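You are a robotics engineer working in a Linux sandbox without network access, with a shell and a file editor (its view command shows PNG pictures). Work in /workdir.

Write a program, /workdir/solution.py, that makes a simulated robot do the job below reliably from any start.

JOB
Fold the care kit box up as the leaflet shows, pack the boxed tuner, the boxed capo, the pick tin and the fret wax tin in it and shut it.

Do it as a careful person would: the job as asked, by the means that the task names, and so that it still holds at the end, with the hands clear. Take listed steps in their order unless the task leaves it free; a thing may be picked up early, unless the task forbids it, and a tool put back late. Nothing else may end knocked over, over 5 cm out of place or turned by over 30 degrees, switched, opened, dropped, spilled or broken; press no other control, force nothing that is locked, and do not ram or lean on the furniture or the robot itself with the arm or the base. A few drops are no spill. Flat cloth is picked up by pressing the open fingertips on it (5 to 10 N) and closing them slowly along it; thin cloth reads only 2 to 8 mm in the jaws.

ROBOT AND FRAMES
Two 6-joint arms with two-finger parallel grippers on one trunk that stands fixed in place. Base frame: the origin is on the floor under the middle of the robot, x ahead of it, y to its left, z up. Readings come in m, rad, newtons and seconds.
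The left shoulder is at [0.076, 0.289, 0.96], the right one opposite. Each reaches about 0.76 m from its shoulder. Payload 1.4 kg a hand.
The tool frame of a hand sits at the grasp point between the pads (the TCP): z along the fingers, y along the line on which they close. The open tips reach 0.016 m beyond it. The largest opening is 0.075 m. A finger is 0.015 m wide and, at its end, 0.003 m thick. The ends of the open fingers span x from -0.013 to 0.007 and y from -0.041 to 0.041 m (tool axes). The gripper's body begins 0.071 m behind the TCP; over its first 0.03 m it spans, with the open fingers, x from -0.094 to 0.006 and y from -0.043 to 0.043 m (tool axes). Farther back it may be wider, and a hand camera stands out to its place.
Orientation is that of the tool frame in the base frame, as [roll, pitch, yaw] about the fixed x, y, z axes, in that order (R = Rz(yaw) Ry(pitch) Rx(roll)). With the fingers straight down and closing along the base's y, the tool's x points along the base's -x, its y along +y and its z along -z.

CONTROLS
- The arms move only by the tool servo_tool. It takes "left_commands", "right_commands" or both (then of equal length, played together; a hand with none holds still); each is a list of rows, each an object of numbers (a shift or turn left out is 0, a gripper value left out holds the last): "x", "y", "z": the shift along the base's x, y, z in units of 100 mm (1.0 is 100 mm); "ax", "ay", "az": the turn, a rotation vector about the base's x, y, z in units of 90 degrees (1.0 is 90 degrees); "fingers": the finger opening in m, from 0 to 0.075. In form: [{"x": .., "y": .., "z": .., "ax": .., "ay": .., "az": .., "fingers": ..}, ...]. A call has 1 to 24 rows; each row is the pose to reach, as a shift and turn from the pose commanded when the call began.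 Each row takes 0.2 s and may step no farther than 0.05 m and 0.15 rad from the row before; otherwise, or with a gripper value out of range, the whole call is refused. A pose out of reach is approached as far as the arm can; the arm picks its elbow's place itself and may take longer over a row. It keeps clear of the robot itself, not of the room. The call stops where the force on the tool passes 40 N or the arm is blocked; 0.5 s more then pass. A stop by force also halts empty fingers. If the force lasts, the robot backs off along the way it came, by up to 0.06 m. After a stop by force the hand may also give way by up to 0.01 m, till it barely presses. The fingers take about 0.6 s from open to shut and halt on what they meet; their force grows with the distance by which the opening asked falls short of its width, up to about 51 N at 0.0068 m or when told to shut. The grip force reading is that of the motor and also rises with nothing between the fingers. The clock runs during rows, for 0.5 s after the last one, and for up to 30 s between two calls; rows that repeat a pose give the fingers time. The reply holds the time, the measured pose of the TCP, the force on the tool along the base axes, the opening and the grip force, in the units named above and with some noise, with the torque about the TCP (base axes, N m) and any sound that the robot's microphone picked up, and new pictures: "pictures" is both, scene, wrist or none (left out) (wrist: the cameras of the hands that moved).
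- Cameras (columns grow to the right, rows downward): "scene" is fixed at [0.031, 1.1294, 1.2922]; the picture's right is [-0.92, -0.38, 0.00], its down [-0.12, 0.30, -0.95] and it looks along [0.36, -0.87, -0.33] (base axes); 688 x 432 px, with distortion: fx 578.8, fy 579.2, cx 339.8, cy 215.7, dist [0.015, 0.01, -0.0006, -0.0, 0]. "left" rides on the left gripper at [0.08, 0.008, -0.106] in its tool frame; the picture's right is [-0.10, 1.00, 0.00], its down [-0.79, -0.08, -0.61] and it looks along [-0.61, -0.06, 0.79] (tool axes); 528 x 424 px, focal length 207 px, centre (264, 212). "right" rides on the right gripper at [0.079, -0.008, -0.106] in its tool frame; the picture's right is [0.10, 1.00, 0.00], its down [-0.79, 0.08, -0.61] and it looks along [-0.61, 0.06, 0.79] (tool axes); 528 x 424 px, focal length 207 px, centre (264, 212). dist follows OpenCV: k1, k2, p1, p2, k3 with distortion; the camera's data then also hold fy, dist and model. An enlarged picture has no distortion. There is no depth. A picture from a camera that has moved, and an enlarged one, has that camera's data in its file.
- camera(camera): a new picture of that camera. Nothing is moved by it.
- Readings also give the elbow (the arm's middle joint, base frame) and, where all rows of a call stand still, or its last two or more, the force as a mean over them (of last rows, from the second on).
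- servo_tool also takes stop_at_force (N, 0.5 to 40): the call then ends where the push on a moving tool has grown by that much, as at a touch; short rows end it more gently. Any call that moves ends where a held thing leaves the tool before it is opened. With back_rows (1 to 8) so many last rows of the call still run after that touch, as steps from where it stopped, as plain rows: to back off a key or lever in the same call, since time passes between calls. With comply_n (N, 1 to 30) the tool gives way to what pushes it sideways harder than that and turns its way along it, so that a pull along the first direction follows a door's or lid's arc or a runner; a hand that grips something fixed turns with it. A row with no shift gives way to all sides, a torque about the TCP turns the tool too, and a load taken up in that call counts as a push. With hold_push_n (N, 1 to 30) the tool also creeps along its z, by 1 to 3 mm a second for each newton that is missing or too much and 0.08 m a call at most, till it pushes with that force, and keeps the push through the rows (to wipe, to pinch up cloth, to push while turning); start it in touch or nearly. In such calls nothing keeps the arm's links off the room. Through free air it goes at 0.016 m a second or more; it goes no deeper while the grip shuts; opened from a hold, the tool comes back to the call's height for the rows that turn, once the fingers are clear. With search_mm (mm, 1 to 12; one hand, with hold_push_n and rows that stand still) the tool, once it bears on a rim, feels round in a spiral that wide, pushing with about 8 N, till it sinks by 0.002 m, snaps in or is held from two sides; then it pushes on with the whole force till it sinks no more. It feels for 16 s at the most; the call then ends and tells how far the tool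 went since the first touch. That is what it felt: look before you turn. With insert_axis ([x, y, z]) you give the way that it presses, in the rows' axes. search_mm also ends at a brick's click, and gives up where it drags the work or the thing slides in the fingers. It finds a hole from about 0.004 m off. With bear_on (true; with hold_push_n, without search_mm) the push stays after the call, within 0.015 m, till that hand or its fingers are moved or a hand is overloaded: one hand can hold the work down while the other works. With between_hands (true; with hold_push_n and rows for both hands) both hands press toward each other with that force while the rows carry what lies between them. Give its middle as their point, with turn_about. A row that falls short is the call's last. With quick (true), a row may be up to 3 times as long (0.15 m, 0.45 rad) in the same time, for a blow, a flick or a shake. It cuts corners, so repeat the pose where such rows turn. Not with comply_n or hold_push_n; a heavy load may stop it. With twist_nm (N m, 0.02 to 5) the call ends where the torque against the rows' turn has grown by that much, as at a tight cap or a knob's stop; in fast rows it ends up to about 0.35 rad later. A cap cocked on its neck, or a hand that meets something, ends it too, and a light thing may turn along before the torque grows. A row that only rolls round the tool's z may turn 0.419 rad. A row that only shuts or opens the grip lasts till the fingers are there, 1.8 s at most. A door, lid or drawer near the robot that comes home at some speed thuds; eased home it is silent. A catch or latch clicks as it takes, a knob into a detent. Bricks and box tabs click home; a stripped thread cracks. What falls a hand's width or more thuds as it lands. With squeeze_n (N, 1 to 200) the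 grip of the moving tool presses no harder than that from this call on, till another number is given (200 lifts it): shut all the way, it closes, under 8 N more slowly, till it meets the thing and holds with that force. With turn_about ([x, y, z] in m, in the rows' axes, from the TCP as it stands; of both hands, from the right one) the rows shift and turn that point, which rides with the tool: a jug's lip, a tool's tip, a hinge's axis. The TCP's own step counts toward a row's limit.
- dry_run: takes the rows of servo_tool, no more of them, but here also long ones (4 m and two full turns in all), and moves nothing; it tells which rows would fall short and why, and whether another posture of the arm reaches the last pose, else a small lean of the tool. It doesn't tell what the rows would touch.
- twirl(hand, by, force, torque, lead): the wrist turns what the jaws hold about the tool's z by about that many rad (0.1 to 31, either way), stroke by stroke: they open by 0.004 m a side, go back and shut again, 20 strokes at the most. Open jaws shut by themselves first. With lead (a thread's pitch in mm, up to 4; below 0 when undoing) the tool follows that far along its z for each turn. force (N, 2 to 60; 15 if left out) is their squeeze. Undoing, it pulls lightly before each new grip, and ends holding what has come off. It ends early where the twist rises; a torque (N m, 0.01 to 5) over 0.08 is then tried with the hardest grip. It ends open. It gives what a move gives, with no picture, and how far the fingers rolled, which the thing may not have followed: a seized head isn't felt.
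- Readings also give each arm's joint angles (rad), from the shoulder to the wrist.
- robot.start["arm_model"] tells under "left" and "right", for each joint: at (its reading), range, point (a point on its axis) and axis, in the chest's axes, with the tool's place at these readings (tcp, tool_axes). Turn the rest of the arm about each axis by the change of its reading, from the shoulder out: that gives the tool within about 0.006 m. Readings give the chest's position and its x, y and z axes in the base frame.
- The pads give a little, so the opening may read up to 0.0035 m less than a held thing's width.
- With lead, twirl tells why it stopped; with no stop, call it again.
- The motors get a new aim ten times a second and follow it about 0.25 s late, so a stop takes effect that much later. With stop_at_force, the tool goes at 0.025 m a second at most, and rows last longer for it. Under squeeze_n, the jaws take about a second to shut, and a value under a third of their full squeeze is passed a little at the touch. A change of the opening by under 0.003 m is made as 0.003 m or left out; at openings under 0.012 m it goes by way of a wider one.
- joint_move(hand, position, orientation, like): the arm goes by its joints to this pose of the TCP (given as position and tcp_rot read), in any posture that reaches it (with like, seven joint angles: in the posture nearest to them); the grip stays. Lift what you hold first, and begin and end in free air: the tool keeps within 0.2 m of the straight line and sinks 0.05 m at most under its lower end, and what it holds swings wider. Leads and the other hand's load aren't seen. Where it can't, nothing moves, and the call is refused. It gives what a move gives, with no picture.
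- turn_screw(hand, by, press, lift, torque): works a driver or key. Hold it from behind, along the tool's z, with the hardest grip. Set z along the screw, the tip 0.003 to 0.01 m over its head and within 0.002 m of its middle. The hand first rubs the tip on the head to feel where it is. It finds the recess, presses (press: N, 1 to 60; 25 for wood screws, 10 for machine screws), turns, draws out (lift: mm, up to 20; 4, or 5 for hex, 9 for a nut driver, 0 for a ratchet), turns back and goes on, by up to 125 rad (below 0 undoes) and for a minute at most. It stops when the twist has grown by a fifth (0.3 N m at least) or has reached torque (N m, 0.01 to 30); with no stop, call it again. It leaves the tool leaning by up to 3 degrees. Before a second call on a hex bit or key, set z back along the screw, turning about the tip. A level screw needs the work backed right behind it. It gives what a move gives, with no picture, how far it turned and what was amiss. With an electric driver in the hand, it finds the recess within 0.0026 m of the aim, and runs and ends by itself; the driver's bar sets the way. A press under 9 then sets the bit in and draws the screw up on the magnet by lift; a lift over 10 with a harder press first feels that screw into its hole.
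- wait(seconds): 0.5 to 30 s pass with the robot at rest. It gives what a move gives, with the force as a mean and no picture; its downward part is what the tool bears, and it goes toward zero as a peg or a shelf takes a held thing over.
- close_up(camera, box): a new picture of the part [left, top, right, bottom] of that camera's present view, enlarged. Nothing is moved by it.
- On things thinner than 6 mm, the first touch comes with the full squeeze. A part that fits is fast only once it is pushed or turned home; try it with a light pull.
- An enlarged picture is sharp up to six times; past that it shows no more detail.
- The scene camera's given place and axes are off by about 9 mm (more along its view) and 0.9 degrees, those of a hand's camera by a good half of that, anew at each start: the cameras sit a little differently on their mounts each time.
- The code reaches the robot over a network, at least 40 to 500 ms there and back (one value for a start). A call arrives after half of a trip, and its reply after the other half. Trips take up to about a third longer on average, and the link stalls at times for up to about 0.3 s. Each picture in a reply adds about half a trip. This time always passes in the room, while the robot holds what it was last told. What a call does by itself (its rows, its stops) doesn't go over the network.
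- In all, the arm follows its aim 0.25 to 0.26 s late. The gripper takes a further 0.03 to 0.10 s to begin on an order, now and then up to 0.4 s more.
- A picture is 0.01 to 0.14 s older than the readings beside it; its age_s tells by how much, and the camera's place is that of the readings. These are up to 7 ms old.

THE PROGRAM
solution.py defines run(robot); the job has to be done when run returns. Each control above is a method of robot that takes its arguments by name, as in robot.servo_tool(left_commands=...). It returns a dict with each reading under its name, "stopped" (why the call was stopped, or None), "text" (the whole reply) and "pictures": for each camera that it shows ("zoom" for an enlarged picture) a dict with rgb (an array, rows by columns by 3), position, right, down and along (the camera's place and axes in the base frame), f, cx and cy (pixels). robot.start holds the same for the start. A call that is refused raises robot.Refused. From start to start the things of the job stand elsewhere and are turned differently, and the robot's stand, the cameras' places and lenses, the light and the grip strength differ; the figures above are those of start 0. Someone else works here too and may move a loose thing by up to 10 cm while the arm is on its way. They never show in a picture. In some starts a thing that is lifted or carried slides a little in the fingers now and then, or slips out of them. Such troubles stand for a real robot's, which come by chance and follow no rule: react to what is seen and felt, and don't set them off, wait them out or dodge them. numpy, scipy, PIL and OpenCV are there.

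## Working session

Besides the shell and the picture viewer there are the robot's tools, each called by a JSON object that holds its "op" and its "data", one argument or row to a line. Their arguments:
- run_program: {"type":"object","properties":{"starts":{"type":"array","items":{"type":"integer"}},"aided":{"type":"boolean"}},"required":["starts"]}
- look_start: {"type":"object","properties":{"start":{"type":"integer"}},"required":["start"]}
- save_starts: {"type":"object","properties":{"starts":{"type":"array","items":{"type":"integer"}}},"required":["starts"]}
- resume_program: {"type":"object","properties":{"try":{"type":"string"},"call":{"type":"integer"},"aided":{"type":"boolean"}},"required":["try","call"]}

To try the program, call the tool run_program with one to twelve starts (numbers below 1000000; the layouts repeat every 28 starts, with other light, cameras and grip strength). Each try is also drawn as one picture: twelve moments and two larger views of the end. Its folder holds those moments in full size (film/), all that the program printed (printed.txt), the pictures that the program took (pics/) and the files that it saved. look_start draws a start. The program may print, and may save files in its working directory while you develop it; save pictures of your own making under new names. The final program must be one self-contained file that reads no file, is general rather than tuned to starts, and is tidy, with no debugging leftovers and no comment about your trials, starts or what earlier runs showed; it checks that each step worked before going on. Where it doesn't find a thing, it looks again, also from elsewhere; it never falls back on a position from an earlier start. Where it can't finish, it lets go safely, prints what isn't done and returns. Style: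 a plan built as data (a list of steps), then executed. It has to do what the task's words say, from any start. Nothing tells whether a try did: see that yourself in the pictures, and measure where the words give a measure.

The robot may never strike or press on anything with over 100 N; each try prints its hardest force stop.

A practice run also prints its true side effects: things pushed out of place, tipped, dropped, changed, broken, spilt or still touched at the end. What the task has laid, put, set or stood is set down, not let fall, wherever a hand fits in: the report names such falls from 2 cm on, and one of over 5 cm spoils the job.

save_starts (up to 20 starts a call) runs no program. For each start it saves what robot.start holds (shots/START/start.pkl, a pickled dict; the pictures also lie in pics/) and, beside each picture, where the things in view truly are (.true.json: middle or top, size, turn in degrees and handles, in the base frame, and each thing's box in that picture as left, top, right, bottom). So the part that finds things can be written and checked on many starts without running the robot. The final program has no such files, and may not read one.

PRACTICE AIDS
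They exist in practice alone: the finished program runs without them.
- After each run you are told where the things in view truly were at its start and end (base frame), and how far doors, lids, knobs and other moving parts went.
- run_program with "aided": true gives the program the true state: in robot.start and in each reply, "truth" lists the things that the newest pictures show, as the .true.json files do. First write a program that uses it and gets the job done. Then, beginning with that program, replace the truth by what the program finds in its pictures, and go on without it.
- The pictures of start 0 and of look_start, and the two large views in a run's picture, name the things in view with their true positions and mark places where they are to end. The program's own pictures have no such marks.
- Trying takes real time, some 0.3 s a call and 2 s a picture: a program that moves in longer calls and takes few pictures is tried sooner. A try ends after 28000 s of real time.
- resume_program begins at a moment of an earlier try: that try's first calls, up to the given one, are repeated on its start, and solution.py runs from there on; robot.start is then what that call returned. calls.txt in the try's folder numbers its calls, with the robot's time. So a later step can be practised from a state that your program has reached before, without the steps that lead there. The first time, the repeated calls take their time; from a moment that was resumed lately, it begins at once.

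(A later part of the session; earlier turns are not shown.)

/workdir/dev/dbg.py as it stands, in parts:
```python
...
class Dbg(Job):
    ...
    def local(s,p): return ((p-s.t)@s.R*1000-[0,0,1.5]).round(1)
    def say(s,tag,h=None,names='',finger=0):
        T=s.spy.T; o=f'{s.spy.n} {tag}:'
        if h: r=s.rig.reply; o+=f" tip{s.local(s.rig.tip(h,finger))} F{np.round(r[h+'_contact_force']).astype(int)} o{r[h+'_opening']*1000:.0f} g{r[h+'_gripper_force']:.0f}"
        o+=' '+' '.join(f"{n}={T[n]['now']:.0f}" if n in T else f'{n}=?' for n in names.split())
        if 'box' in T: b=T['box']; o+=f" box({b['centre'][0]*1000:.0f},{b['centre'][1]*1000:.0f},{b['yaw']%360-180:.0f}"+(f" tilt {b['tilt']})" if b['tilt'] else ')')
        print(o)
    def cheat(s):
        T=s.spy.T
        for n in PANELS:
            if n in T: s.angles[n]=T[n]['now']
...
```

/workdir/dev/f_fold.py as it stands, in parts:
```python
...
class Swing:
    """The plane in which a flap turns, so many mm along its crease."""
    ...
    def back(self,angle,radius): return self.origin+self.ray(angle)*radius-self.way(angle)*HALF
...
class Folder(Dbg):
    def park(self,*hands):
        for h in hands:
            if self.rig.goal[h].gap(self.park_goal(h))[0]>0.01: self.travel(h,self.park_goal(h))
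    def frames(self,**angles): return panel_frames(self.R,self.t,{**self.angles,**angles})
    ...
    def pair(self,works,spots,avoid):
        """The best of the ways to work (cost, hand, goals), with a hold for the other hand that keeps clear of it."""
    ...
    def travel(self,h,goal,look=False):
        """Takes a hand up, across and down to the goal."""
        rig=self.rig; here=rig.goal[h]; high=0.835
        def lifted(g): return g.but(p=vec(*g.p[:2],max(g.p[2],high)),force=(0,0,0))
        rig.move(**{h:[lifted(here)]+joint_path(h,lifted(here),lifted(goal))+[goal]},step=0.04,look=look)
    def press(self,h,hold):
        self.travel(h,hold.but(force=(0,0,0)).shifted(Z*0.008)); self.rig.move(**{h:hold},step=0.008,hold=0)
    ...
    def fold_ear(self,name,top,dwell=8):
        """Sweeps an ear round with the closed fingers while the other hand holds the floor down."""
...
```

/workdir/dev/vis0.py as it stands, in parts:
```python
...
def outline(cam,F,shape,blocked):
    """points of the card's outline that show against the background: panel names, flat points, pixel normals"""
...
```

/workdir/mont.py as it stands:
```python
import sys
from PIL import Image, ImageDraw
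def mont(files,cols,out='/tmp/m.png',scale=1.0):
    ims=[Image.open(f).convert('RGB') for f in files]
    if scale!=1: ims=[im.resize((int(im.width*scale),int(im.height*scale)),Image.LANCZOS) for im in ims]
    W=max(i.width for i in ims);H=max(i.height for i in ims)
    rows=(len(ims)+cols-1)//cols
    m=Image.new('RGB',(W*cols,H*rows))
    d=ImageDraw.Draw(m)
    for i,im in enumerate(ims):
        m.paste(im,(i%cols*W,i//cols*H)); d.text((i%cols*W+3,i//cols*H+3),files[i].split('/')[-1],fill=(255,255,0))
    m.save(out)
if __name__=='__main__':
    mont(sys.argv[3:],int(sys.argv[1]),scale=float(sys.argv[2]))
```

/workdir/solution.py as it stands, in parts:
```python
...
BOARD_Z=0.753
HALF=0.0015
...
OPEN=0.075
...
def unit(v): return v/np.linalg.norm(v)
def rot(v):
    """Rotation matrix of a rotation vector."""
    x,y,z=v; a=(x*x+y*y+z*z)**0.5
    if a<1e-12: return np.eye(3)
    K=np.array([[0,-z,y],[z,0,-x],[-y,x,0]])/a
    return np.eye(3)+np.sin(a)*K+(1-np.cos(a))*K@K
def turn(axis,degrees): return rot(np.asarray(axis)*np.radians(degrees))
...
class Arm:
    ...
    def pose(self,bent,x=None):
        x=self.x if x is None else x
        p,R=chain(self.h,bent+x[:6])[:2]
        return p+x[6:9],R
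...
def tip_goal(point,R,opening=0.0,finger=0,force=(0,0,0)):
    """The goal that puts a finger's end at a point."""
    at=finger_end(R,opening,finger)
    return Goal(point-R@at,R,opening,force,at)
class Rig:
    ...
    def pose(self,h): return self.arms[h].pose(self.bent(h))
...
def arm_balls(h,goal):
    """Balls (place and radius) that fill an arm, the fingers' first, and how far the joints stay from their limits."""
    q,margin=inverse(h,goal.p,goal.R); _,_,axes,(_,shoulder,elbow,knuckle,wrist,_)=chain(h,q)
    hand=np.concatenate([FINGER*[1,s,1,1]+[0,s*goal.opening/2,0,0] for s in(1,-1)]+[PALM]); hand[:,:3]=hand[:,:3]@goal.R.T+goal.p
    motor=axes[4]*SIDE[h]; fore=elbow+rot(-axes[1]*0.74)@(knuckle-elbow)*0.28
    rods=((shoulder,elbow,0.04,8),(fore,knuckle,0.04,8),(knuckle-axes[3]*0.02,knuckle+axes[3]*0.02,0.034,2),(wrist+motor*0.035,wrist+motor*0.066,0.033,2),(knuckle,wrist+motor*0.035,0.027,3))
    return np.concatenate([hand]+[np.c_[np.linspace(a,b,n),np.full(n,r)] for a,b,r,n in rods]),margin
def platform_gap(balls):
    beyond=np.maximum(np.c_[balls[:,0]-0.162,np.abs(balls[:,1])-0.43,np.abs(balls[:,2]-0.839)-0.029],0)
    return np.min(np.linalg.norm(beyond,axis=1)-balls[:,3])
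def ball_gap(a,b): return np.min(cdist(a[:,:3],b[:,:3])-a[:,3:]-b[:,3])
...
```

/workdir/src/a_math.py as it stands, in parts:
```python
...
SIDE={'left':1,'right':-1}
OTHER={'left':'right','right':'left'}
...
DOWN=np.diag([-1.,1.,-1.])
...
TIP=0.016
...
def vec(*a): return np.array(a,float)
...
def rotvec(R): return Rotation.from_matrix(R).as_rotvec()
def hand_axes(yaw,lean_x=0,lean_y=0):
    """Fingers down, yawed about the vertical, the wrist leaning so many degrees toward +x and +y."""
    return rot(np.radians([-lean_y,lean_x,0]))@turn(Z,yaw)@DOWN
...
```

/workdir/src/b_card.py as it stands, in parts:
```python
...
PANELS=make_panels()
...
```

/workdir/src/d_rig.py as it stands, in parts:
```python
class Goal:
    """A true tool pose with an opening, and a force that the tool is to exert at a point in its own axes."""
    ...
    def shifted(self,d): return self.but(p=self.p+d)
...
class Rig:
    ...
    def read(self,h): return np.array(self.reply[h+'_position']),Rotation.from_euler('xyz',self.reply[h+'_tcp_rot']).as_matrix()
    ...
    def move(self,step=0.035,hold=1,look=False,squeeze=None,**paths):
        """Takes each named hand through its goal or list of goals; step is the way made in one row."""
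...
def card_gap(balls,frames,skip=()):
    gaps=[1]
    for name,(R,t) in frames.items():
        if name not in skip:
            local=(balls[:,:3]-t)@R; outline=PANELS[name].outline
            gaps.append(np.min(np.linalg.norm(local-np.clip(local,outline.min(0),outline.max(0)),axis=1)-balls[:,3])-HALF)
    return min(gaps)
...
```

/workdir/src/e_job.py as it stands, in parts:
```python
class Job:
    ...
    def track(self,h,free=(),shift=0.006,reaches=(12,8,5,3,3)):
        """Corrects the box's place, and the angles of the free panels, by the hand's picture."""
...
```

```bash
cd /workdir && cat src/e_job.py dev/dbg.py dev/f_fold.py dev/e29.py mk
```

```text
class Job:
    def __init__(self,robot):
        self.rig=Rig(robot); self.R,self.t=np.eye(3),vec(0,0,BOARD_Z+HALF); self.angles={}
    def at(self,x,y,z=0):
        """A point given in mm from the middle of the box's floor."""
        return self.t+self.R@vec(x,y,z+1.5)/1000
    def axes(self,yaw,lean_x=0,lean_y=0): return self.R@hand_axes(yaw,lean_x,lean_y)
    def park_goal(self,h): return Goal((0.34,0.42*SIDE[h],0.95),DOWN,OPEN)
    def park(self,*hands):
        self.rig.move(**{h:[self.rig.goal[h].but(p=vec(*self.rig.goal[h].p[:2],max(self.rig.goal[h].p[2],0.86)),force=(0,0,0)),self.park_goal(h)] for h in hands},step=0.045,hold=0)
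    def find_blank(self):
        rig=self.rig
        score,x,y,yaw=max(search_blank(rig.view(h)) for h in SIDE)
        self.R,self.t=turn(Z,yaw),vec(x,y,BOARD_Z+HALF); shots=[]
        for h,s in SIDE.items():
            self.park(OTHER[h])
            for dx,dy,z,yaw,lean_x,lean_y in((0,0.05,0.92,0,0,0),(-0.02,-0.03,0.85,40,-20,-15),(0,0.13,0.85,0,-10,30),(-0.09,0.05,0.84,-70,15,10),(0.08,0,0.84,-90,-28,0),(0,0,0.87,-100,-5,20)):
                goal=within_reach(h,Goal((x+dx,y-0.04+s*dy,z),hand_axes(s*yaw,lean_x,s*lean_y),OPEN))
                if goal is None: continue
                rig.move(**{h:goal},step=0.045,hold=2,look=True); view=rig.view(h)
                edges=align(view,panel_frames(self.R,self.t,{}),8)
                if edges: shots.append((view,edges,view.finger_edges()))
        place,miss=calibrate(rig.arms,shots,vec(x,y,np.degrees(rotvec(self.R)[2])))
        self.R,self.t=turn(Z,place[2]),vec(*place[:2],BOARD_Z+HALF)
        for h in SIDE: rig.goal[h]=Goal(*rig.pose(h),OPEN)
        print('calibrated',len(shots),place,miss)
        self.park('right')
    def track(self,h,free=(),shift=0.006,reaches=(12,8,5,3,3)):
        """Corrects the box's place, and the angles of the free panels, by the hand's picture."""
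        view=self.rig.view(h); camera=view.camera(); hidden=view.hidden(); yaw=rotvec(self.R)[2]
        def state(x): return rot((yaw+x[2])*Z),self.t+vec(x[0],x[1],0),{**self.angles,**{n:self.angles.get(n,0)+a for n,a in zip(free,x[9:])}}
        sigma=np.r_[shift,shift,shift*7,[0.001]*3,[0.005]*3,[15]*len(free)]; x=np.zeros(len(sigma))
        for reach in reaches:
            names,points,seen,normals,sought=match_outline(view,camera.moved(x[3:9]),panel_frames(*state(x)),hidden,reach)
            if len(names)<15: return 0
            x,r,spread=solve(lambda y:misses(camera.moved(y[3:9]),placed(panel_frames(*state(y)),names,points),seen,normals),x,sigma,reach/3,rounds=2)
        self.R,self.t,self.angles=state(x)
        self.note(view,camera.moved(x[3:9]))
        return np.sum(np.abs(r)<1.2)/sought
    def note(self,view,camera): pass
import json,pickle,base64,sys
np.set_printoptions(precision=4,suppress=True,linewidth=200)
SHORT={'care kit box':'box','right front ear':'NF','left front ear':'FF','right back ear':'NB','left back ear':'FB','right side':'N','left side':'F','front wall':'W','wall top':'T','inner wall':'I','back wall':'B','lid':'L','lid flap':'LF','right lid wing':'NW','left lid wing':'FW'}
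def truth(r): return {SHORT.get(t['name'][13:],SHORT.get(t['name'],t['name'])):t for t in r.get('truth',[])}
class Spy:
    def __init__(s,robot): s.r=robot; s.start=robot.start; s.Refused=robot.Refused; s.n=0; s.T=truth(robot.start); s.job=None
    def __getattr__(s,k):
        def call(**a):
            r=getattr(s.r,k)(**a); s.n+=1; s.T=truth(r) or s.T
            if s.job and 'clock' in r: open('log.jsonl','a').write(json.dumps({'n':s.n,**{k:v for k,v in r.items() if k not in('pictures','text','truth')}})+'\n')
            return r
        return call
class Dbg(Job):
    def __init__(s,robot):
        s.spy=Spy(robot); Job.__init__(s,s.spy); s.spy.job=s; s.stage=None
        if 'RESUME' in globals():
            d=pickle.loads(base64.b64decode(RESUME)); s.spy.n=d['n']; s.stage=d['name']; vars(s).update(d['job']); s.rig.command=d['command']; s.rig.trim=d['trim']
            for h in SIDE: s.rig.arms[h].x=d['x'][h]; s.rig.goal[h]=Goal(**d['goal'][h])
    def mark(s,name):
        d=dict(name=name,n=s.spy.n,job={k:v for k,v in vars(s).items() if k not in('spy','rig','stage')},command=s.rig.command,trim=s.rig.trim,x={h:s.rig.arms[h].x for h in SIDE},goal={h:vars(s.rig.goal[h]) for h in SIDE})
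        pickle.dump(d,open(f'mark_{name}.pkl','wb'))
    def local(s,p): return ((p-s.t)@s.R*1000-[0,0,1.5]).round(1)
    def say(s,tag,h=None,names='',finger=0):
        T=s.spy.T; o=f'{s.spy.n} {tag}:'
        if h: r=s.rig.reply; o+=f" tip{s.local(s.rig.tip(h,finger))} F{np.round(r[h+'_contact_force']).astype(int)} o{r[h+'_opening']*1000:.0f} g{r[h+'_gripper_force']:.0f}"
        o+=' '+' '.join(f"{n}={T[n]['now']:.0f}" if n in T else f'{n}=?' for n in names.split())
        if 'box' in T: b=T['box']; o+=f" box({b['centre'][0]*1000:.0f},{b['centre'][1]*1000:.0f},{b['yaw']%360-180:.0f}"+(f" tilt {b['tilt']})" if b['tilt'] else ')')
        print(o)
    def cheat(s):
        T=s.spy.T
        for n in PANELS:
            if n in T: s.angles[n]=T[n]['now']
    def keep(s,h,tag=''):
        pickle.dump(dict(h=h,tag=tag,reply={k:v for k,v in s.rig.reply.items()},command=s.rig.command,x={k:a.x for k,a in s.rig.arms.items()},R=s.R,t=s.t,angles=dict(s.angles),goal=vars(s.rig.goal[h])),open(f'keep_{s.spy.n:03d}.pkl','wb'))
    def scene(s): s.spy.camera(camera='scene')
    def note(s,view,camera):
        im=view.rgb[...,::-1].copy()
        for n,(R,t) in panel_frames(s.R,s.t,s.angles).items():
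            P=(PANELS[n].points+Z*HALF*np.sign((camera.t-t)@R[:,2]))@R.T+t
            for u in camera.pixels(P[camera.local(P)[:,2]>0.03]): cv2.circle(im,tuple(np.clip(np.round(u),-9,9999).astype(int).tolist()),0,(255,0,255),-1)
        cv2.imwrite(f'fit_{s.spy.n:03d}_{view.arm.h[0]}.png',im)
def cos(a): return np.cos(np.radians(a))
def sin(a): return np.sin(np.radians(a))
class Swing:
    """The plane in which a flap turns, so many mm along its crease."""
    def __init__(self,frames,name,along):
        panel=PANELS[name]; R,t=frames[panel.parent]
        self.origin=t+R@(panel.crease+np.abs(panel.axis)*along/1000); self.out,self.up,self.axis=R@panel.outward,R[:,2],R@panel.axis
    def ray(self,angle): return self.out*cos(angle)+self.up*sin(angle)
    def way(self,angle): return self.ray(angle+90)
    def back(self,angle,radius): return self.origin+self.ray(angle)*radius-self.way(angle)*HALF
def jaws_along(direction,finger):
    """Fingers down, with this finger on the side to which the direction points."""
    y=unit(direction*[1,1,0])*finger
    return np.array([np.cross(y,-Z),y,-Z]).T
def backed(goal,distance): return goal.but(p=goal.p-goal.R[:,2]*distance,force=(0,0,0))
def joint_path(h,a,b):
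    """Goals from a to b along which the joints turn evenly."""
    qa,qb=inverse(h,a.p,a.R)[0],inverse(h,b.p,b.R)[0]; n=int(np.abs(qb-qa).max()/0.35)+1
    return [Goal(*chain(h,qa+(qb-qa)*(i+1)/n)[:2],b.opening) for i in range(n)]
class Folder(Dbg):
    def park(self,*hands):
        for h in hands:
            if self.rig.goal[h].gap(self.park_goal(h))[0]>0.01: self.travel(h,self.park_goal(h))
    def frames(self,**angles): return panel_frames(self.R,self.t,{**self.angles,**angles})
    def holds(self,h,spots,avoid):
        """Ways for a hand to press on one of the spots, the best first; avoid lists the card's shapes meanwhile."""
        s=SIDE[h]; out=[]
        for rank,(name,x,y) in enumerate(spots):
            R,t=self.frames()[name]; point=t+R@vec(x/1000,y/1000,HALF)
            for yaw in(-90,-45,0,45,90):
                for lean_x in(-20,0,15):
                    for lean_y in(0,15,30,42):
                        goal=tip_goal(point,self.axes(-s*yaw,lean_x,s*lean_y),force=-Z*24); balls,margin=arm_balls(h,goal)
                        room=min(margin-0.12,platform_gap(balls)-0.028)
                        if room>0:
                            room=min(card_gap(balls,f,[name]) if False else card_gap(balls[balls[:,2]>point[2]+0.008],f) for f in avoid)
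                            if room>0.004: out.append((rank*4+np.hypot(lean_x,lean_y)/3-min(room,0.012)*1000,goal,balls))
        return sorted(out,key=lambda c:c[0])
    def pair(self,works,spots,avoid):
        """The best of the ways to work (cost, hand, goals), with a hold for the other hand that keeps clear of it."""
        holds={}; best=None
        for cost,h,goals,extra in sorted(works,key=lambda w:w[0]):
            if best and cost>best[0]+12: break
            arms=[arm_balls(h,g) for g in goals]
            if min(min(m-0.12,platform_gap(b)-0.028) for b,m in arms)<0: continue
            if h not in holds: holds[h]=self.holds(OTHER[h],spots,avoid)
            swept=np.concatenate([b for b,_ in arms])
            for price,hold,balls in holds[h]:
                if ball_gap(swept,balls)>0.033:
                    if best is None or cost+price<best[0]: best=(cost+price,h,hold,extra)
                    break
        if best is None: raise Trouble('no way for the two hands to reach')
        return best[1:]
    def travel(self,h,goal,look=False):
        """Takes a hand up, across and down to the goal."""
        rig=self.rig; here=rig.goal[h]; high=0.835
        def lifted(g): return g.but(p=vec(*g.p[:2],max(g.p[2],high)),force=(0,0,0))
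        rig.move(**{h:[lifted(here)]+joint_path(h,lifted(here),lifted(goal))+[goal]},step=0.04,look=look)
    def press(self,h,hold):
        self.travel(h,hold.but(force=(0,0,0)).shifted(Z*0.008)); self.rig.move(**{h:hold},step=0.008,hold=0)
    def alone(self,works):
        """The best of the ways to work (cost, hand, goals) that one hand can reach."""
        for cost,h,goals,extra in sorted(works,key=lambda w:w[0]):
            if all(min(m-0.12,platform_gap(b)-0.028)>0 for b,m in(arm_balls(h,g) for g in goals)): return h,extra
        raise Trouble('out of reach')
    def stances(self,name,alongs):
        """Hands, swings, outer fingers and hand axes for working on a flap, with their costs."""
        for rank,(h,along) in enumerate(alongs):
            s=Swing(self.frames(),name,along)
            for finger in(1,-1):
                for lean in(0,12,-12,22,-22,32,-32):
                    R=turn(s.out,lean)@jaws_along(s.out,finger)
                    yield rank*3+abs(lean)/2+self.rig.goal[h].gap(Goal(s.origin,R,0))[1]*3,h,s,finger,R
    def pry(self,name,width,alongs,top):
        """Starts a flat flap: one finger bears on the card, the other grips the flap's edge, and the hand rocks."""
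        rig=self.rig; rest=self.angles.get(name,0); inner=0.068-width*cos(rest)
        def stand(s,R,finger,tilt,opening,press,above=0,creep=0):
            return tip_goal(s.origin-s.out*(inner-creep)+Z*(HALF+above),turn(s.axis,tilt)@R,opening,-finger,-Z*press)
        works=[(cost,h,[stand(s,R,f,-2.5,OPEN,0,above=0.06),stand(s,R,f,-2.5,OPEN,0),stand(s,R,f,top,0.065,0)],(s,R,f)) for cost,h,s,f,R in self.stances(name,alongs)]
        h,(s,R,finger)=self.alone(works); print(name,h,finger,np.degrees(rotvec(R@DOWN)).round())
        self.park(OTHER[h])
        self.travel(h,stand(s,R,finger,-2.5,OPEN,0,above=0.006)); rig.settle(h)
        middle=finger_end(R,0,0)
        rig.move(**{h:stand(s,R,finger,-2.5,OPEN,24).but(at=middle)},step=0.008,hold=0); print(self.local(rig.tip(h,-finger)),self.local(rig.tip(h,finger)))
        rig.move(**{h:stand(s,R,finger,-2.5,0.068,24).but(at=middle,opening=0.064)},squeeze=22,hold=0); self.say('grip',h,name,-finger)
        path=[]
        for u in np.linspace(0,1,6):
            t=top*u; rise=(width*sin(rest+3)+inner*sin(t))/width; gap=inner*cos(t)+width*np.sqrt(1-rise**2)-0.005*u
            path.append(stand(s,R,finger,t,gap,24,creep=0.005*u).but(opening=gap-0.005))
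        rig.move(**{h:path},hold=0,look=True); self.say(f'tilt {gap:.3f}',h,name,-finger)
        rig.move(**{h:[stand(s,R,finger,top,OPEN,20,creep=0.005)]*2+[stand(s,R,finger,top,OPEN,0,0.003,0.005),stand(s,R,finger,0,OPEN,0,0.06)]},look=True); self.cheat(); print(self.track(h),self.t); self.say('up',h,name)
    def fold_over(self,name,width,crease,alongs,spots,top,dwell=8):
        """Pushes a started flap over its crease while the other hand holds the card down."""
        rig=self.rig; rest=self.angles[name]
        def route(s,R,finger):
            R=turn(s.axis,-7)@R
            def on_edge(a):
                force=s.way(a)*(0.017*crease*(a-rest/2)/width+0.3)-s.ray(a)*np.interp(a,(30,55),(5,0))
                return tip_goal(s.back(a,width)-Z*min(0.012,width*sin(rest)-0.002),R,0.06,finger,force)
            def on_face(a):
                r=width-0.011
                return tip_goal(s.back(a,r),R,0.06,finger,s.way(a)*(0.013*crease*a/r))
            beside=on_edge(rest).but(force=(0,0,0)).shifted(s.out*0.007)
            return [beside.shifted(Z*0.035),beside]+[on_edge(a) for a in np.linspace(rest,85,8)]+[on_face(a) for a in np.linspace(95,top,6)]
        works=[(cost,h,[r[0].shifted(Z*0.03),r[1],r[9],r[-1]],(r,f)) for cost,h,s,f,R in self.stances(name,alongs) for r in[route(s,R,f)]]
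        h,hold,(path,finger)=self.pair(works,spots,[self.frames(**{name:a}) for a in(rest,90,top)])
        print(name,h,finger,'hold',self.local(hold.p),np.degrees(rotvec(hold.R@DOWN)).round())
        self.travel(h,path[0]); self.press(OTHER[h],hold)
        rig.move(**{h:path[1:7]},step=0.008,hold=0,look=True); self.say('mid',h,name,finger)
        rig.move(**{h:path[7:]},step=0.012,hold=0,look=True); self.say('top',h,name,finger)
        rig.robot.wait(seconds=dwell)
        rig.move(**{h:path[:-7:-1]+[path[-7].but(force=(0,0,0)).shifted(Z*0.04)]},look=True); self.say('free',h,name,finger)
        self.cheat(); print(self.track(h),self.t)
        self.park(OTHER[h])
    def slide(self,t,yaw):
        """Slides the flat blank to a new place under a fingertip of each hand."""
        rig=self.rig; R=turn(Z,yaw); paths={}
        for h,spot in(('left',vec(-0.01,0.06,HALF)),('right',vec(-0.01,-0.18,HALF))):
            a,b=self.t+self.R@spot,t+R@spot; pull=unit(b-a)*min(4.5,np.linalg.norm(b-a)*400)
            works=[(np.hypot(x,y),h,[tip_goal(p,axes) for p in(a+Z*0.08,a,b)],axes) for x in(0,-15,-30) for y in(0,15,30) for axes in[hand_axes(0,x,SIDE[h]*y)]]
            axes=self.alone(works)[1]
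            paths[h]=[tip_goal(a+Z*0.007,axes),tip_goal(a,axes,force=-Z*11),tip_goal(a,axes,force=pull-Z*11),tip_goal(b,axes,force=pull-Z*11),tip_goal(b,axes,force=-Z*9),tip_goal(b+Z*0.004,axes),tip_goal(b+Z*0.09,axes,OPEN)]
            self.travel(h,paths[h][0])
        rig.move(**{h:p[1:-1] for h,p in paths.items()},step=0.01,hold=0); rig.move(**{h:p[-1] for h,p in paths.items()},look=True)
        self.R,self.t=R,t
        for h in SIDE: print(self.track(h,shift=0.015,reaches=(25,16,10,6,3,3)),self.t)
        self.say('slid')
    def fold_ear(self,name,top,dwell=8):
        """Sweeps an ear round with the closed fingers while the other hand holds the floor down."""
        rig=self.rig; rest=self.angles.get(name,0); sx,sy=np.sign(PANELS[name].outline[0,:2]); h='left' if sy>0 else 'right'
        s=Swing(self.frames(),name,sx*100); floor=self.at(0,0,9)[2]; radius=0.04
        def route(first,last,lean):
            def goal(a,off=0.0):
                way=unit(s.way(a)*[1,1,0]); yaw=np.degrees(np.arctan2(-way[1],-way[0]))+np.interp(a,(0,top),(first,last))
                R=hand_axes(yaw,*lean); at=vec(0.002,0,TIP); point=(s.back(a,radius)-way*(0.004+off))*[1,1,0]+Z*floor
                return Goal(point-R@at,R,0,way*(0 if off else 0.0155*(a-rest/2)*0.043/radius+0.3),at)
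            return [goal(rest,0.022).shifted(Z*0.055),goal(rest,0.022)]+[goal(a) for a in np.linspace(rest,top,12)],[goal(a,0.006) for a in np.linspace(top,top*0.5,5)]
        turning=np.sign(s.axis[2])
        works=[(abs(first-last)/-20*np.sign((first-last)*turning)+np.hypot(*lean),h,[r[0][0],r[0][1],r[0][5],r[0][9],r[0][-1]],(r,first,last,lean)) for first in(-80,-40,0,40,80) for last in(-80,-40,0,40,80) if (first-last)*turning>=0 for lean in((0,0),(0,SIDE[h]*12),(-12,0),(-12,SIDE[h]*12)) for r in[route(first,last,lean)]]
        h,hold,((path,back),*how)=self.pair(works,[('base',x*sx,-y*sy) for x,y in((-30,50),(0,55),(-50,60),(20,60))],[self.frames(**{name:a}) for a in(rest,90,top)])
        print(name,h,how,'hold',self.local(hold.p),np.degrees(rotvec(hold.R@DOWN)).round())
        self.press(OTHER[h],hold); self.travel(h,path[0])
        rig.move(**{h:path[1:6]},step=0.012,hold=0,look=True); self.say('mid',h,f'{name} {name[0]}')
        rig.move(**{h:path[6:]},step=0.012,hold=0,look=True); self.say('top',h,f'{name} {name[0]}')
        rig.robot.wait(seconds=dwell)
        rig.move(**{h:back+[back[-1].shifted(Z*0.06)]},look=True); self.say('free',h,f'{name} {name[0]}')
        self.cheat(); print(self.track(h),self.t)
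        self.park(OTHER[h],h)
def run(robot):
    j=Folder(robot); rig=j.rig; j.park('left')
    for name in('FF','NF','FB','NB'): j.fold_ear(name,152); j.mark(name)
    j.scene(); j.say('end',None,'F N FF NF FB NB')
#!/bin/bash
# mk eN [try mark]: build solution.py; with try and mark, the program's state at that mark is put in
cd /workdir; cat src/*.py dev/dbg.py dev/f_fold.py dev/$1.py > solution.py
if [ -n "$2" ]; then python3 - $2 $3 >> solution.py <<'P'
import sys,glob,pickle,base64
f=glob.glob(f'runs/{sys.argv[1]}*/mark_{sys.argv[2]}.pkl')[0]; b=open(f,'rb').read()
sys.stderr.write(f"resume {f.split('/')[1]} call {pickle.loads(b)['n']}\n")
print('RESUME=',repr(base64.b64encode(b).decode()))
P
fi
```

{"op": "resume_program", "data": {
  "try": "040_start10",
  "call": 67,
  "aided": true
}}

```text
start 10: the program crashed; ended at 205 s after 10 calls; force stops 0; side effects: none; picture: runs/041_start10/film.png
truly, at the start (base frame, m): care kit box middle [0.423, 0.015, 0.754], turned -178.0 degrees; boxed tuner middle [0.451, 0.339, 0.764], turned 111.0 degrees; care kit box inside top [0.423, 0.014, 0.756], turned -178.0 degrees; boxed capo middle [0.307, 0.292, 0.762], turned -53.0 degrees; pick tin middle [0.38, -0.401, 0.761], turned 11.0 degrees; fret wax tin middle [0.298, -0.387, 0.762], turned -26.0 degrees; care kit box right front ear middle [0.309, 0.114, 0.754], turned to -0.0 degrees (shut 90.0, open 0.0); care kit box right lid wing middle [0.329, -0.187, 0.754], turned to 0.0 degrees (shut 90.0, open 0.0); care kit box lid middle [0.429, -0.181, 0.754], turned to 0.0 degrees (shut 90.0, open 0.0); care kit box right back ear middle [0.316, -0.088, 0.754], turned to 0.0 degrees (shut 90.0, open 0.0); care kit box wall top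 middle [0.419, 0.143, 0.754], turned to -0.0 degrees (shut 90.0, open 0.0); care kit box inner wall middle [0.418, 0.17, 0.754], turned to 0.0 degrees (shut 90.0, open 0.0); care kit box front wall middle [0.42, 0.116, 0.754], turned to -0.0 degrees (shut 90.0, open 0.0); care kit box back wall middle [0.426, -0.085, 0.754], turned to -0.0 degrees (shut 90.0, open 0.0); care kit box lid flap middle [0.432, -0.272, 0.754], turned to 0.0 degrees (shut 90.0, open 0.0); care kit box right side middle [0.313, 0.012, 0.754], turned to 0.0 degrees (shut 90.0, open 0.0)
truly, at the end (base frame, m): care kit box middle [0.396, 0.027, 0.754], turned -179.0 degrees; boxed tuner middle [0.451, 0.339, 0.764], turned 111.0 degrees; care kit box inside top [0.396, 0.025, 0.756], turned -179.0 degrees; boxed capo middle [0.307, 0.292, 0.762], turned -53.0 degrees; pick tin middle [0.38, -0.401, 0.761], turned 11.0 degrees; fret wax tin middle [0.298, -0.387, 0.762], turned -26.0 degrees; care kit box lid flap middle [0.402, -0.26, 0.754], turned to 0.1 degrees (shut 90.0, open 0.0); red plug middle [0.275, 0.613, 0.747], turned 13.0 degrees; care kit box inner wall middle [0.393, 0.182, 0.756], turned to 1.3 degrees (shut 90.0, open 0.0); care kit box right lid wing middle [0.3, -0.174, 0.755], turned to 0.2 degrees (shut 90.0, open 0.0); care kit box wall top middle [0.393, 0.155, 0.755], turned to 1.1 degrees (shut 90.0, open 0.0); care kit box lid middle [0.4, -0.169, 0.755], turned to -0.3 degrees (shut 90.0, open 0.0); care kit box right front ear middle [0.302, 0.127, 0.778], turned to 0.0 degrees (shut 90.0, open 0.0); care kit box front wall middle [0.394, 0.128, 0.754], turned to 0.0 degrees (shut 90.0, open 0.0); care kit box left front ear middle [0.479, 0.131, 0.779],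 turned to 10.6 degrees (shut 90.0, open 0.0); care kit box left lid wing middle [0.5, -0.17, 0.755], turned to 0.2 degrees (shut 90.0, open 0.0)
truly, parts that move: care kit box right front ear turns from 90 (shut) to 0 (open) degrees: -0 at the start, -0 to 0.1 on the way, 0 at the end; care kit box right lid wing turns from 90 (shut) to 0 (open) degrees: 0 at the start, 0 to 0.2 on the way, 0.2 at the end; care kit box lid turns from 90 (shut) to 0 (open) degrees: 0 at the start, -0.3 to 0 on the way, -0.3 at the end; care kit box right back ear turns from 90 (shut) to 0 (open) degrees: 0 at the start, 0 to 0.6 on the way, 0 at the end; care kit box wall top turns from 90 (shut) to 0 (open) degrees: -0 at the start, -0 to 2.6 on the way, 1.1 at the end; care kit box inner wall turns from 90 (shut) to 0 (open) degrees: 0 at the start, 0 to 1.4 on the way, 1.3 at the end; care kit box front wall turns from 90 (shut) to 0 (open) degrees: -0 at the start, -3.7 to 0.1 on the way, 0 at the end; care kit box back wall turns from 90 (shut) to 0 (open) degrees: -0 at the start, -0 to 1.1 on the way, 0.2 at the end
FF left [80, -80, (0, 0)] hold [-35.5 -52.   15. ] [-16. -16.  90.]
72 mid: tip[ 81.4 115.1   7.1] F[7 4 1] o0 g0 FF=25 F=96 box(402,33,0)
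73 top: tip[99.2 57.3 13.9] F[ 1 12  5] o0 g0 FF=28 F=100 box(402,23,-2 tilt 1)
75 free: tip[52.7 99.1 65.5] F[ 0  0 -2] o0 g0 FF=11 F=80 box(397,26,1)
0.84 [0.3901 0.0293 0.7545]
Traceback (most recent call last):
  File "solution.py", line 623, in run
    for name in('FF','NF','FB','NB'): j.fold_ear(name,152); j.mark(name)
                                      ~~~~~~~~~~^^^^^^^^^^
  File "solution.py", line 612, in fold_ear
    h,hold,((path,back),*how)=self.pair(works,[('base',x*sx,-y*sy) for x,y in((-30,50),(0,55),(-50,60),(20,60))],[self.frames(**{name:a}) for a in(rest,90,top)])
                              ~~~~~~~~~^^^^^^^^^^^^^^^^^^^^^^^^^^^^^^^^^^^^^^^^^^^^^^^^^^^^^^^^^^^^^^^^^^^^^^^^^^^^^^^^^^^^^^^^^^^^^^^^^^^^^^^^^^^^^^^^^^^^^^^^^^
  File "solution.py", line 524, in pair
    if best is None: raise Trouble('no way for the two hands to reach')
                     ^^^^^^^^^^^^^^^^^^^^^^^^^^^^^^^^^^^^^^^^^^^^^^^^^^
<run_path>.Trouble: no way for the two hands to reach
```

```bash
cd /workdir && ls runs/041_start10 runs/041_start10/pics && python3 mont.py 2 1 runs/041_start10/pics/*left.png
```

```text
runs/041_start10:
calls.txt
film
film.png
fit_075_l.png
log.jsonl
mark_FF.pkl
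pics
printed.txt
solution.py

runs/041_start10/pics:
100_left.json
100_left.png
101_left.json
101_left.png
104_left.json
104_left.png
```

View /tmp/m.png

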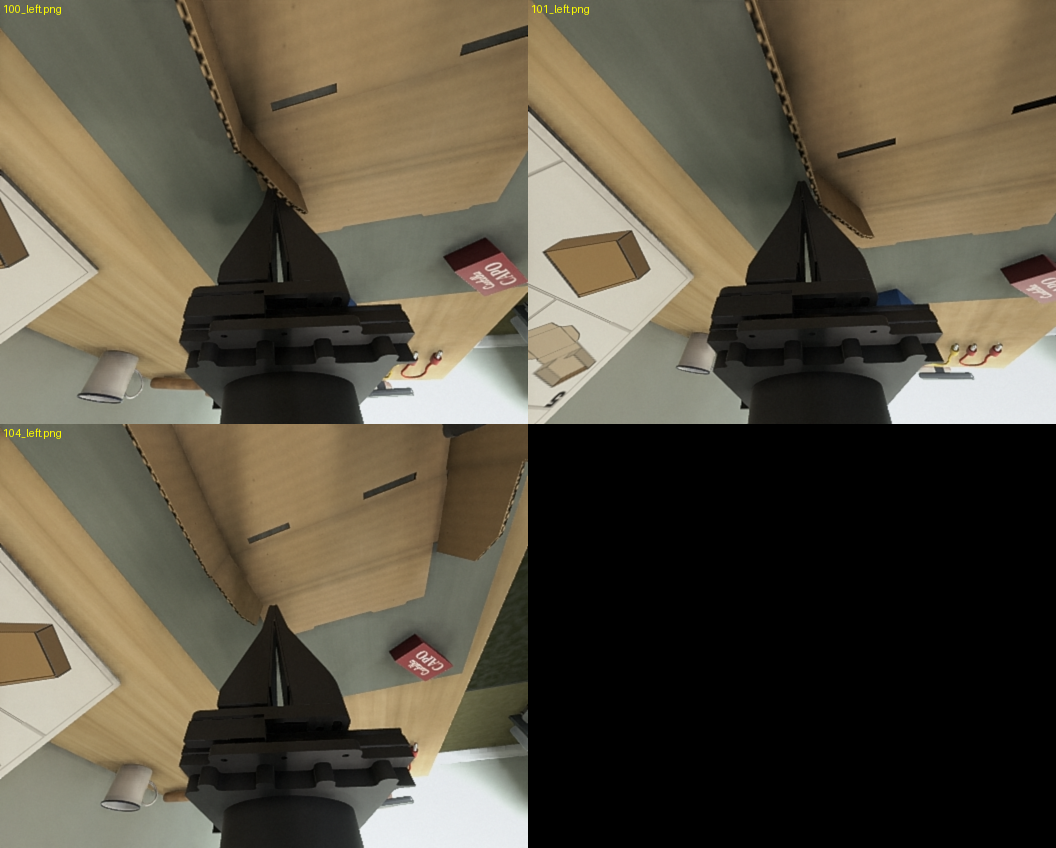

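```bash
cd /workdir && cat dev/off.py; python3 - <<'P'
import re
s=open('dev/f_fold.py').read()
i=s.index("    def fold_ear")
s=s[:i]+'''    def fold_ear(self,name,top,dwell=8):
        """Sweeps an ear round with the closed fingertips while the other hand holds the card down."""
        rig=self.rig; rest=self.angles.get(name,0); sx,sy=np.sign(PANELS[name].outline[0,:2])
        s=Swing(self.frames(),name,sx*101); radius=0.042; angles=np.linspace(rest,top,13); works=[]
        def goal(a,yaws,lean,slant,off=0.0):
            way=s.way(a); R=hand_axes(np.interp(a,(0,top),yaws),*(lean-slant*way[:2])); at,lead=leading(R,way)
            force=way*(0 if off else 0.0155*(a-rest/2)*0.043/radius+0.3)
            return Goal(s.back(a,radius)-way*off-R@at,R,0,force,at),lead
        for h in SIDE:
            for first in range(-135,136,45):
                for last in first+np.sign(s.axis[2])*vec(0,45,90,135):
                    for lean in(vec(0,0),vec(0,15*SIDE[h]),vec(-10,28*SIDE[h])):
                        for slant in(10,22):
                            how=((first,last),lean,slant); goals,leads=zip(*(goal(a,*how) for a in angles[::3]))
                            if min(leads)>-0.001: works.append((np.hypot(*lean)/2+slant/2+abs(last-first)/30+(SIDE[h]!=sy)*15,h,[goals[0].shifted(Z*0.06),*goals],how))
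        spots=[('L',-20,-170),('L',-20,-240)] if sy>0 else [('W',-20,112),('I',-20,155),('L',-20,-250),('LF',-20,-290)]
        h,hold,how=self.pair(works,spots,[self.frames(**{name:a}) for a in(rest,90,top)])
        print(name,h,how,'hold',self.local(hold.p),np.degrees(rotvec(hold.R@DOWN)).round())
        beside=goal(rest,*how,0.016)[0]; back=[goal(a,*how,0.006)[0] for a in np.linspace(top,top*0.5,5)]
        self.park(h); self.press(OTHER[h],hold); self.travel(h,beside.shifted(Z*0.05))
        rig.move(**{h:[beside]+[goal(a,*how)[0] for a in angles[:5]]},step=0.012,hold=0,look=True); self.say('mid',h,f'{name} {name[0]}')
        rig.move(**{h:[goal(a,*how)[0] for a in angles[5:]]},step=0.012,hold=0,look=True); self.say('top',h,f'{name} {name[0]}')
        rig.robot.wait(seconds=dwell)
        rig.move(**{h:back+[back[-1].shifted(Z*0.07)]},look=True); self.say('free',h,f'{name} {name[0]}')
        self.cheat(); print(self.track(h),self.t)
        self.park(OTHER[h],h)
'''
s=s.replace("def backed(",'''def leading(R,way):
    """The spot of the closed fingertips that goes first along a way, and how far it is ahead of the fingers higher up."""
    w=way@R; u=np.tanh(w*5); tip=vec(-0.003+0.008*u[0],0.003*u[1],TIP)
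    return tip,(tip-vec(-0.0165+0.0215*u[0],0.0105*u[1],TIP-0.035))@w
def backed(''')
s=s.replace("card_gap(balls,f,[name]) if False else ","")
open('dev/f_fold.py','w').write(s)
P
./mk e29 040 N
```

```text
import pickle,glob,sys,time
for f in sorted(glob.glob('/workdir/src/*.py')): exec(open(f).read())
exec(open('/workdir/dev/dbg.py').read())
class Fake:
    class Refused(Exception): pass
    def __init__(s,reply): s.start=reply
def load(f):
    d=pickle.load(open(f,'rb')); j=Job(Fake(d['reply'])); j.rig.command=d['command']; j.R,j.t,j.angles=d['R'],d['t'],d['angles']
    for h in SIDE: j.rig.arms[h].x=d['x'][h]
    return j,dresume 040_start10 call 67
```

```bash
cd /workdir && cat > dev/fake.py <<'P'
"""Kinematic stand-in for planning checks: exec this after the solution's text."""
import time,io,contextlib
class FakeRobot:
    class Refused(Exception): pass
    def __init__(s):
        s.pose={h:(vec(0.34,0.42*SIDE[h],0.95),DOWN) for h in SIDE}; s.o={h:OPEN for h in SIDE}; s.start=s.reply(); s.rows=0; s.log=[]
    def reply(s):
        r={'stopped':None,'text':'','pictures':{}}
        for h,(p,R) in s.pose.items(): r.update({h+'_position':p,h+'_tcp_rot':Rotation.from_matrix(R).as_euler('xyz'),h+'_opening':s.o[h],h+'_gripper_force':0,h+'_contact_force':[0,0,0]})
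        return r
    def servo_tool(s,**a):
        start=dict(s.pose); n=max(len(a.get(h+'_commands',[])) for h in SIDE)
        for i in range(n):
            for h in SIDE:
                if h+'_commands' in a:
                    r=a[h+'_commands'][i]; p,R=start[h]
                    s.pose[h]=(p+vec(r['x'],r['y'],r['z'])/10,rot(vec(r['ax'],r['ay'],r['az'])*np.pi/2)@R); s.o[h]=r['fingers']
            s.log.append({h:Goal(*s.pose[h],s.o[h]) for h in SIDE}); s.rows+=1
        return s.reply()
    def wait(s,**a): return s.reply()
    def camera(s,**a): return s.reply()
def fake(cls,x,y,yaw,**angles):
    globals().pop('RESUME',None)
    class F(cls):
        def track(s,*a,**k): return 1
        def cheat(s): pass
        def say(s,*a,**k): pass
        def mark(s,*a): pass
    j=F(FakeRobot()); j.R,j.t=turn(Z,yaw),vec(x,y,BOARD_Z+HALF); j.angles=angles
    return j
def worst(j):
    g=[1,1]
    for row in j.spy.r.log:
        a,b=(arm_balls(h,row[h])[0] for h in SIDE); g=[min(g[0],ball_gap(a,b)),min(g[1],platform_gap(a),platform_gap(b))]
    j.spy.r.log=[]
    return np.round(np.array(g)*1000)
P
cat > /tmp/t.py <<'P'
exec(open('solution.py').read()); exec(open('dev/fake.py').read())
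for box in((.40,.03,0),(.41,.23,-10),(.38,-.05,5),(.36,.12,0)):
    j=fake(Folder,*box,F=79,N=77); print(box)
    for name in('FF','NF','FB','NB'):
        t=time.time()
        try: j.fold_ear(name,150); j.angles[name]=85; print('  ',round(time.time()-t,1),worst(j))
        except Trouble as e: print(name,e)
P
python3 /tmp/t.py | grep -v '^1 \['
```

```text
(0.4, 0.03, 0)
FF no way for the two hands to reach
NF left ((-90, np.float64(-90.0)), array([-10.,  28.]), 22) hold [ -20. -168.   16.] [  0.   0. -90.]
   0.4 [80. 20.]
FB no way for the two hands to reach
NB right ((90, np.float64(90.0)), array([-10., -28.]), 22) hold [-21.4 110.6  16. ] [ 0.  0. 45.]
   0.5 [47. 20.]
(0.41, 0.23, -10)
FF no way for the two hands to reach
NF left ((135, np.float64(90.0)), array([0., 0.]), 22) hold [ -21.4 -168.6   16. ] [  0.   0. -55.]
   0.3 [80. 32.]
FB no way for the two hands to reach
NB right ((90, np.float64(90.0)), array([-10., -28.]), 22) hold [-21.4 110.6  16. ] [ 0.  0. 35.]
   0.5 [48. 15.]
(0.38, -0.05, 5)
FF left ((0, np.float64(0.0)), array([-10.,  28.]), 22) hold [ -20. -168.   16.] [  0.   0. -85.]
   0.4 [119.  52.]
NF no way for the two hands to reach
FB no way for the two hands to reach
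NB right ((-90, np.float64(-90.0)), array([  0., -15.]), 22) hold [-21.4 110.6  16. ] [ 0.  0. 50.]
   0.4 [62. 34.]
(0.36, 0.12, 0)
FF left ((0, np.float64(45.0)), array([ 0., 15.]), 10) hold [ -21.4 -168.6   16. ] [  0.   0. -45.]
   0.4 [100.  52.]
NF no way for the two hands to reach
FB no way for the two hands to reach
NB no way for the two hands to reach
```

```bash
cd /workdir && cat > /tmp/t.py <<'P'
exec(open('solution.py').read()); exec(open('dev/fake.py').read())
for box in((.40,.03,0),(.36,.12,0)):
  j=fake(Folder,*box,F=79,N=77); print(box)
  for name in('FF','NF','FB','NB'):
    sx,sy=np.sign(PANELS[name].outline[0,:2]); s=Swing(j.frames(),name,sx*101); h='left' if sy>0 else 'right'
    print(name)
    for a in(0,50,100,150):
        way=s.way(a); flat=unit(way*[1,1,0]); row=[]
        for yaw in range(-135,136,45):
            best=None
            for lx in range(-30,31,10):
                for ly in range(-30,31,10):
                    R=hand_axes(yaw,lx,ly); at,lead=leading(R,flat)
                    if lead<0.002: continue
                    b,m=arm_balls(h,Goal(s.back(a,0.042)-R@at,R,0))
                    if m>0.12 and platform_gap(b)>0.028 and (best is None or np.hypot(lx,ly)<np.hypot(*best)): best=(lx,ly)
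            row.append(f'{str(best):>11}')
        print(f'{a:4}',*row)
P
python3 /tmp/t.py
```

```text
(0.4, 0.03, 0)
FF
   0        None        None        None    (10, 30)        None    (20, 30)        None
  50        None        None    (10, 20)    (10, 10)     (0, 10)    (10, 10)        None
 100        None        None        None   (-10, 20)     (0, 20)     (0, 10)        None
 150    (-20, 0)   (-30, 20)        None   (-30, 30)   (-20, 20)   (-10, 20)        None
NF
   0  (-20, -30)    (-20, 0)        None        None        None   (-20, 20)        None
  50   (-20, 10)   (-30, 30)   (-30, 30)        None     (0, 20)   (-10, 10)        None
 100        None        None        None     (0, 20)    (10, 10)    (10, 10)        None
 150        None    (20, 30)     (20, 0)    (10, 10)     (10, 0)    (20, 20)        None
FB
   0        None   (20, -30)        None        None        None        None        None
  50        None   (10, -10)    (0, -10)    (0, -20)   (10, -20)        None        None
 100        None   (10, -20)    (0, -20)  (-10, -20)        None        None        None
 150        None        None  (-20, -20)  (-30, -30)        None  (-30, -20)    (-20, 0)
NB
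   0        None        None        None        None        None    (-20, 0)   (-20, 30)
  50        None   (10, -30)    (0, -20)        None  (-30, -30)  (-30, -30)  (-20, -10)
 100        None   (20, -30)   (10, -10)    (0, -20)        None        None        None
 150        None   (30, -30)     (10, 0)   (10, -10)     (20, 0)   (20, -30)   (30, -30)
(0.36, 0.12, 0)
FF
   0        None     (20, 0)        None     (10, 0)        None     (20, 0)        None
  50        None        None    (10, 20)    (10, 10)     (0, 10)    (10, 10)        None
 100        None        None        None   (-10, 20)     (0, 20)     (0, 10)        None
 150    (-20, 0)   (-30, 20)        None   (-30, 30)   (-20, 20)   (-10, 10)        None
NF
   0        None    (-20, 0)        None        None        None        None        None
  50        None        None        None        None     (0, 20)   (-10, 10)        None
 100        None        None        None     (0, 20)    (10, 10)     (0, 10)        None
 150        None    (20, 30)     (20, 0)    (10, 10)     (10, 0)    (10, 10)        None
FB
   0        None   (20, -30)        None   (10, -30)        None        None        None
  50        None   (30, -30)    (0, -10)    (0, -20)   (10, -20)        None   (30, -30)
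 100        None        None    (0, -20)  (-10, -20)        None        None        None
 150        None        None  (-20, -20)  (-30, -30)        None  (-30, -20)    (-20, 0)
NB
   0        None        None        None        None        None    (-20, 0)        None
  50        None        None    (0, -20)        None        None  (-30, -30)  (-10, -20)
 100        None        None   (10, -10)    (0, -20)        None        None        None
 150        None        None     (10, 0)   (10, -10)   (10, -20)   (20, -30)   (30, -30)
```

```bash
cd /workdir && cat > /tmp/t.py <<'P'
exec(open('solution.py').read()); exec(open('dev/fake.py').read())
for box in((.40,.03,0),(.36,.12,0),(.41,.12,0),(.41,.23,-14),(.41,-.05,0)):
  j=fake(Folder,*box,F=85,N=85); print(box)
  for name in('FF','NF','FB','NB'):
    sx,sy=np.sign(PANELS[name].outline[0,:2]); s=Swing(j.frames(),name,sx*101)
    for h in SIDE:
      for flip in(1,-1):
        row=[]
        for a in(0,40,80,115,145):
            ok=[]
            for lean in range(-40,41,10):
                R=turn(s.way(a),lean)@np.array([np.cross(s.way(a)*flip,-s.axis*np.sign(s.axis[2])),s.way(a)*flip,-s.axis*np.sign(s.axis[2])]).T
                b,m=arm_balls(h,tip_goal(s.back(a,0.045)+s.way(a)*0.004,R,0.008))
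                if m>0.12 and platform_gap(b)>0.028 and card_gap(b,j.frames(**{name:a}),[name])>0.001: ok.append(lean)
            row.append(f'{min(ok)}..{max(ok)}' if ok else '-')
        if row.count('-')<=1: print(f'  {name} {h:5} {flip:2}',*(f'{r:>9}' for r in row),'' if '-' in row else 'OK')
P
python3 /tmp/t.py
```

```text
(0.4, 0.03, 0)
  FF left  -1   -10..40     0..40     0..40     0..40    20..40 OK
  NF left  -1  -40..-10   -40..40   -30..30   -20..30   -20..30 OK
  NF right -1    10..30    10..40    10..30   -20..30   -40..10 OK
  FB right  1    -40..0    -40..0    -40..0    -40..0         - 
  NB left   1    -30..0    -40..0   -30..10   -30..40   -20..40 OK
  NB right  1    40..40   -40..40   -30..30   -30..20   -30..20 OK
(0.36, 0.12, 0)
  FF left  -1   -10..40     0..40     0..40     0..40    20..40 OK
  NF left  -1   -40..10   -40..20    -40..0    -40..0   -40..20 OK
  FB left   1         -    -40..0    -40..0    -40..0  -40..-20 
  FB right  1  -40..-10  -40..-10  -40..-10  -40..-20         - 
  NB left   1   -30..20   -20..20     0..30     0..40   -20..40 OK
  NB right  1         -   -20..40     0..30     0..10    -20..0 
(0.41, 0.12, 0)
  FF left  -1   -10..40     0..40     0..40     0..40    20..40 OK
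  NF left  -1   -40..20   -40..40   -30..40   -30..40   -30..30 OK
  NF right -1    30..30    30..40    30..40         -    -40..0 
  FB left   1         -  -40..-10    -40..0    -40..0  -40..-20 
  FB right  1  -40..-30  -40..-20  -40..-20  -40..-40         - 
  NB left   1   -30..20   -40..10   -40..20   -40..40   -30..40 OK
  NB right  1         -   -30..40   -40..20    -40..0    -30..0 
(0.41, 0.23, -14)
  FF left  -1   -10..20     0..40     0..40     0..40    20..40 OK
  NF left  -1   -40..30   -30..40   -30..40   -40..40   -40..30 OK
  FB left   1   -30..10    -40..0    -40..0    -40..0  -40..-20 OK
  NB left   1   -30..40   -40..40   -30..30   -20..40   -30..40 OK
(0.41, -0.05, 0)
  FF left  -1    10..40    10..40    10..40    10..40         - 
  NF left  -1         -   -40..40   -30..40   -10..40   -10..30 
  NF right -1   -10..30     0..40   -10..40   -40..40   -40..20 OK
  FB right  1   -40..10    -40..0    -40..0    -40..0  -40..-20 OK
  NB left   1  -30..-20  -40..-20  -40..-10   -40..10   -10..40 OK
  NB right  1     0..40   -40..40   -40..30   -40..20   -30..20 OK
```

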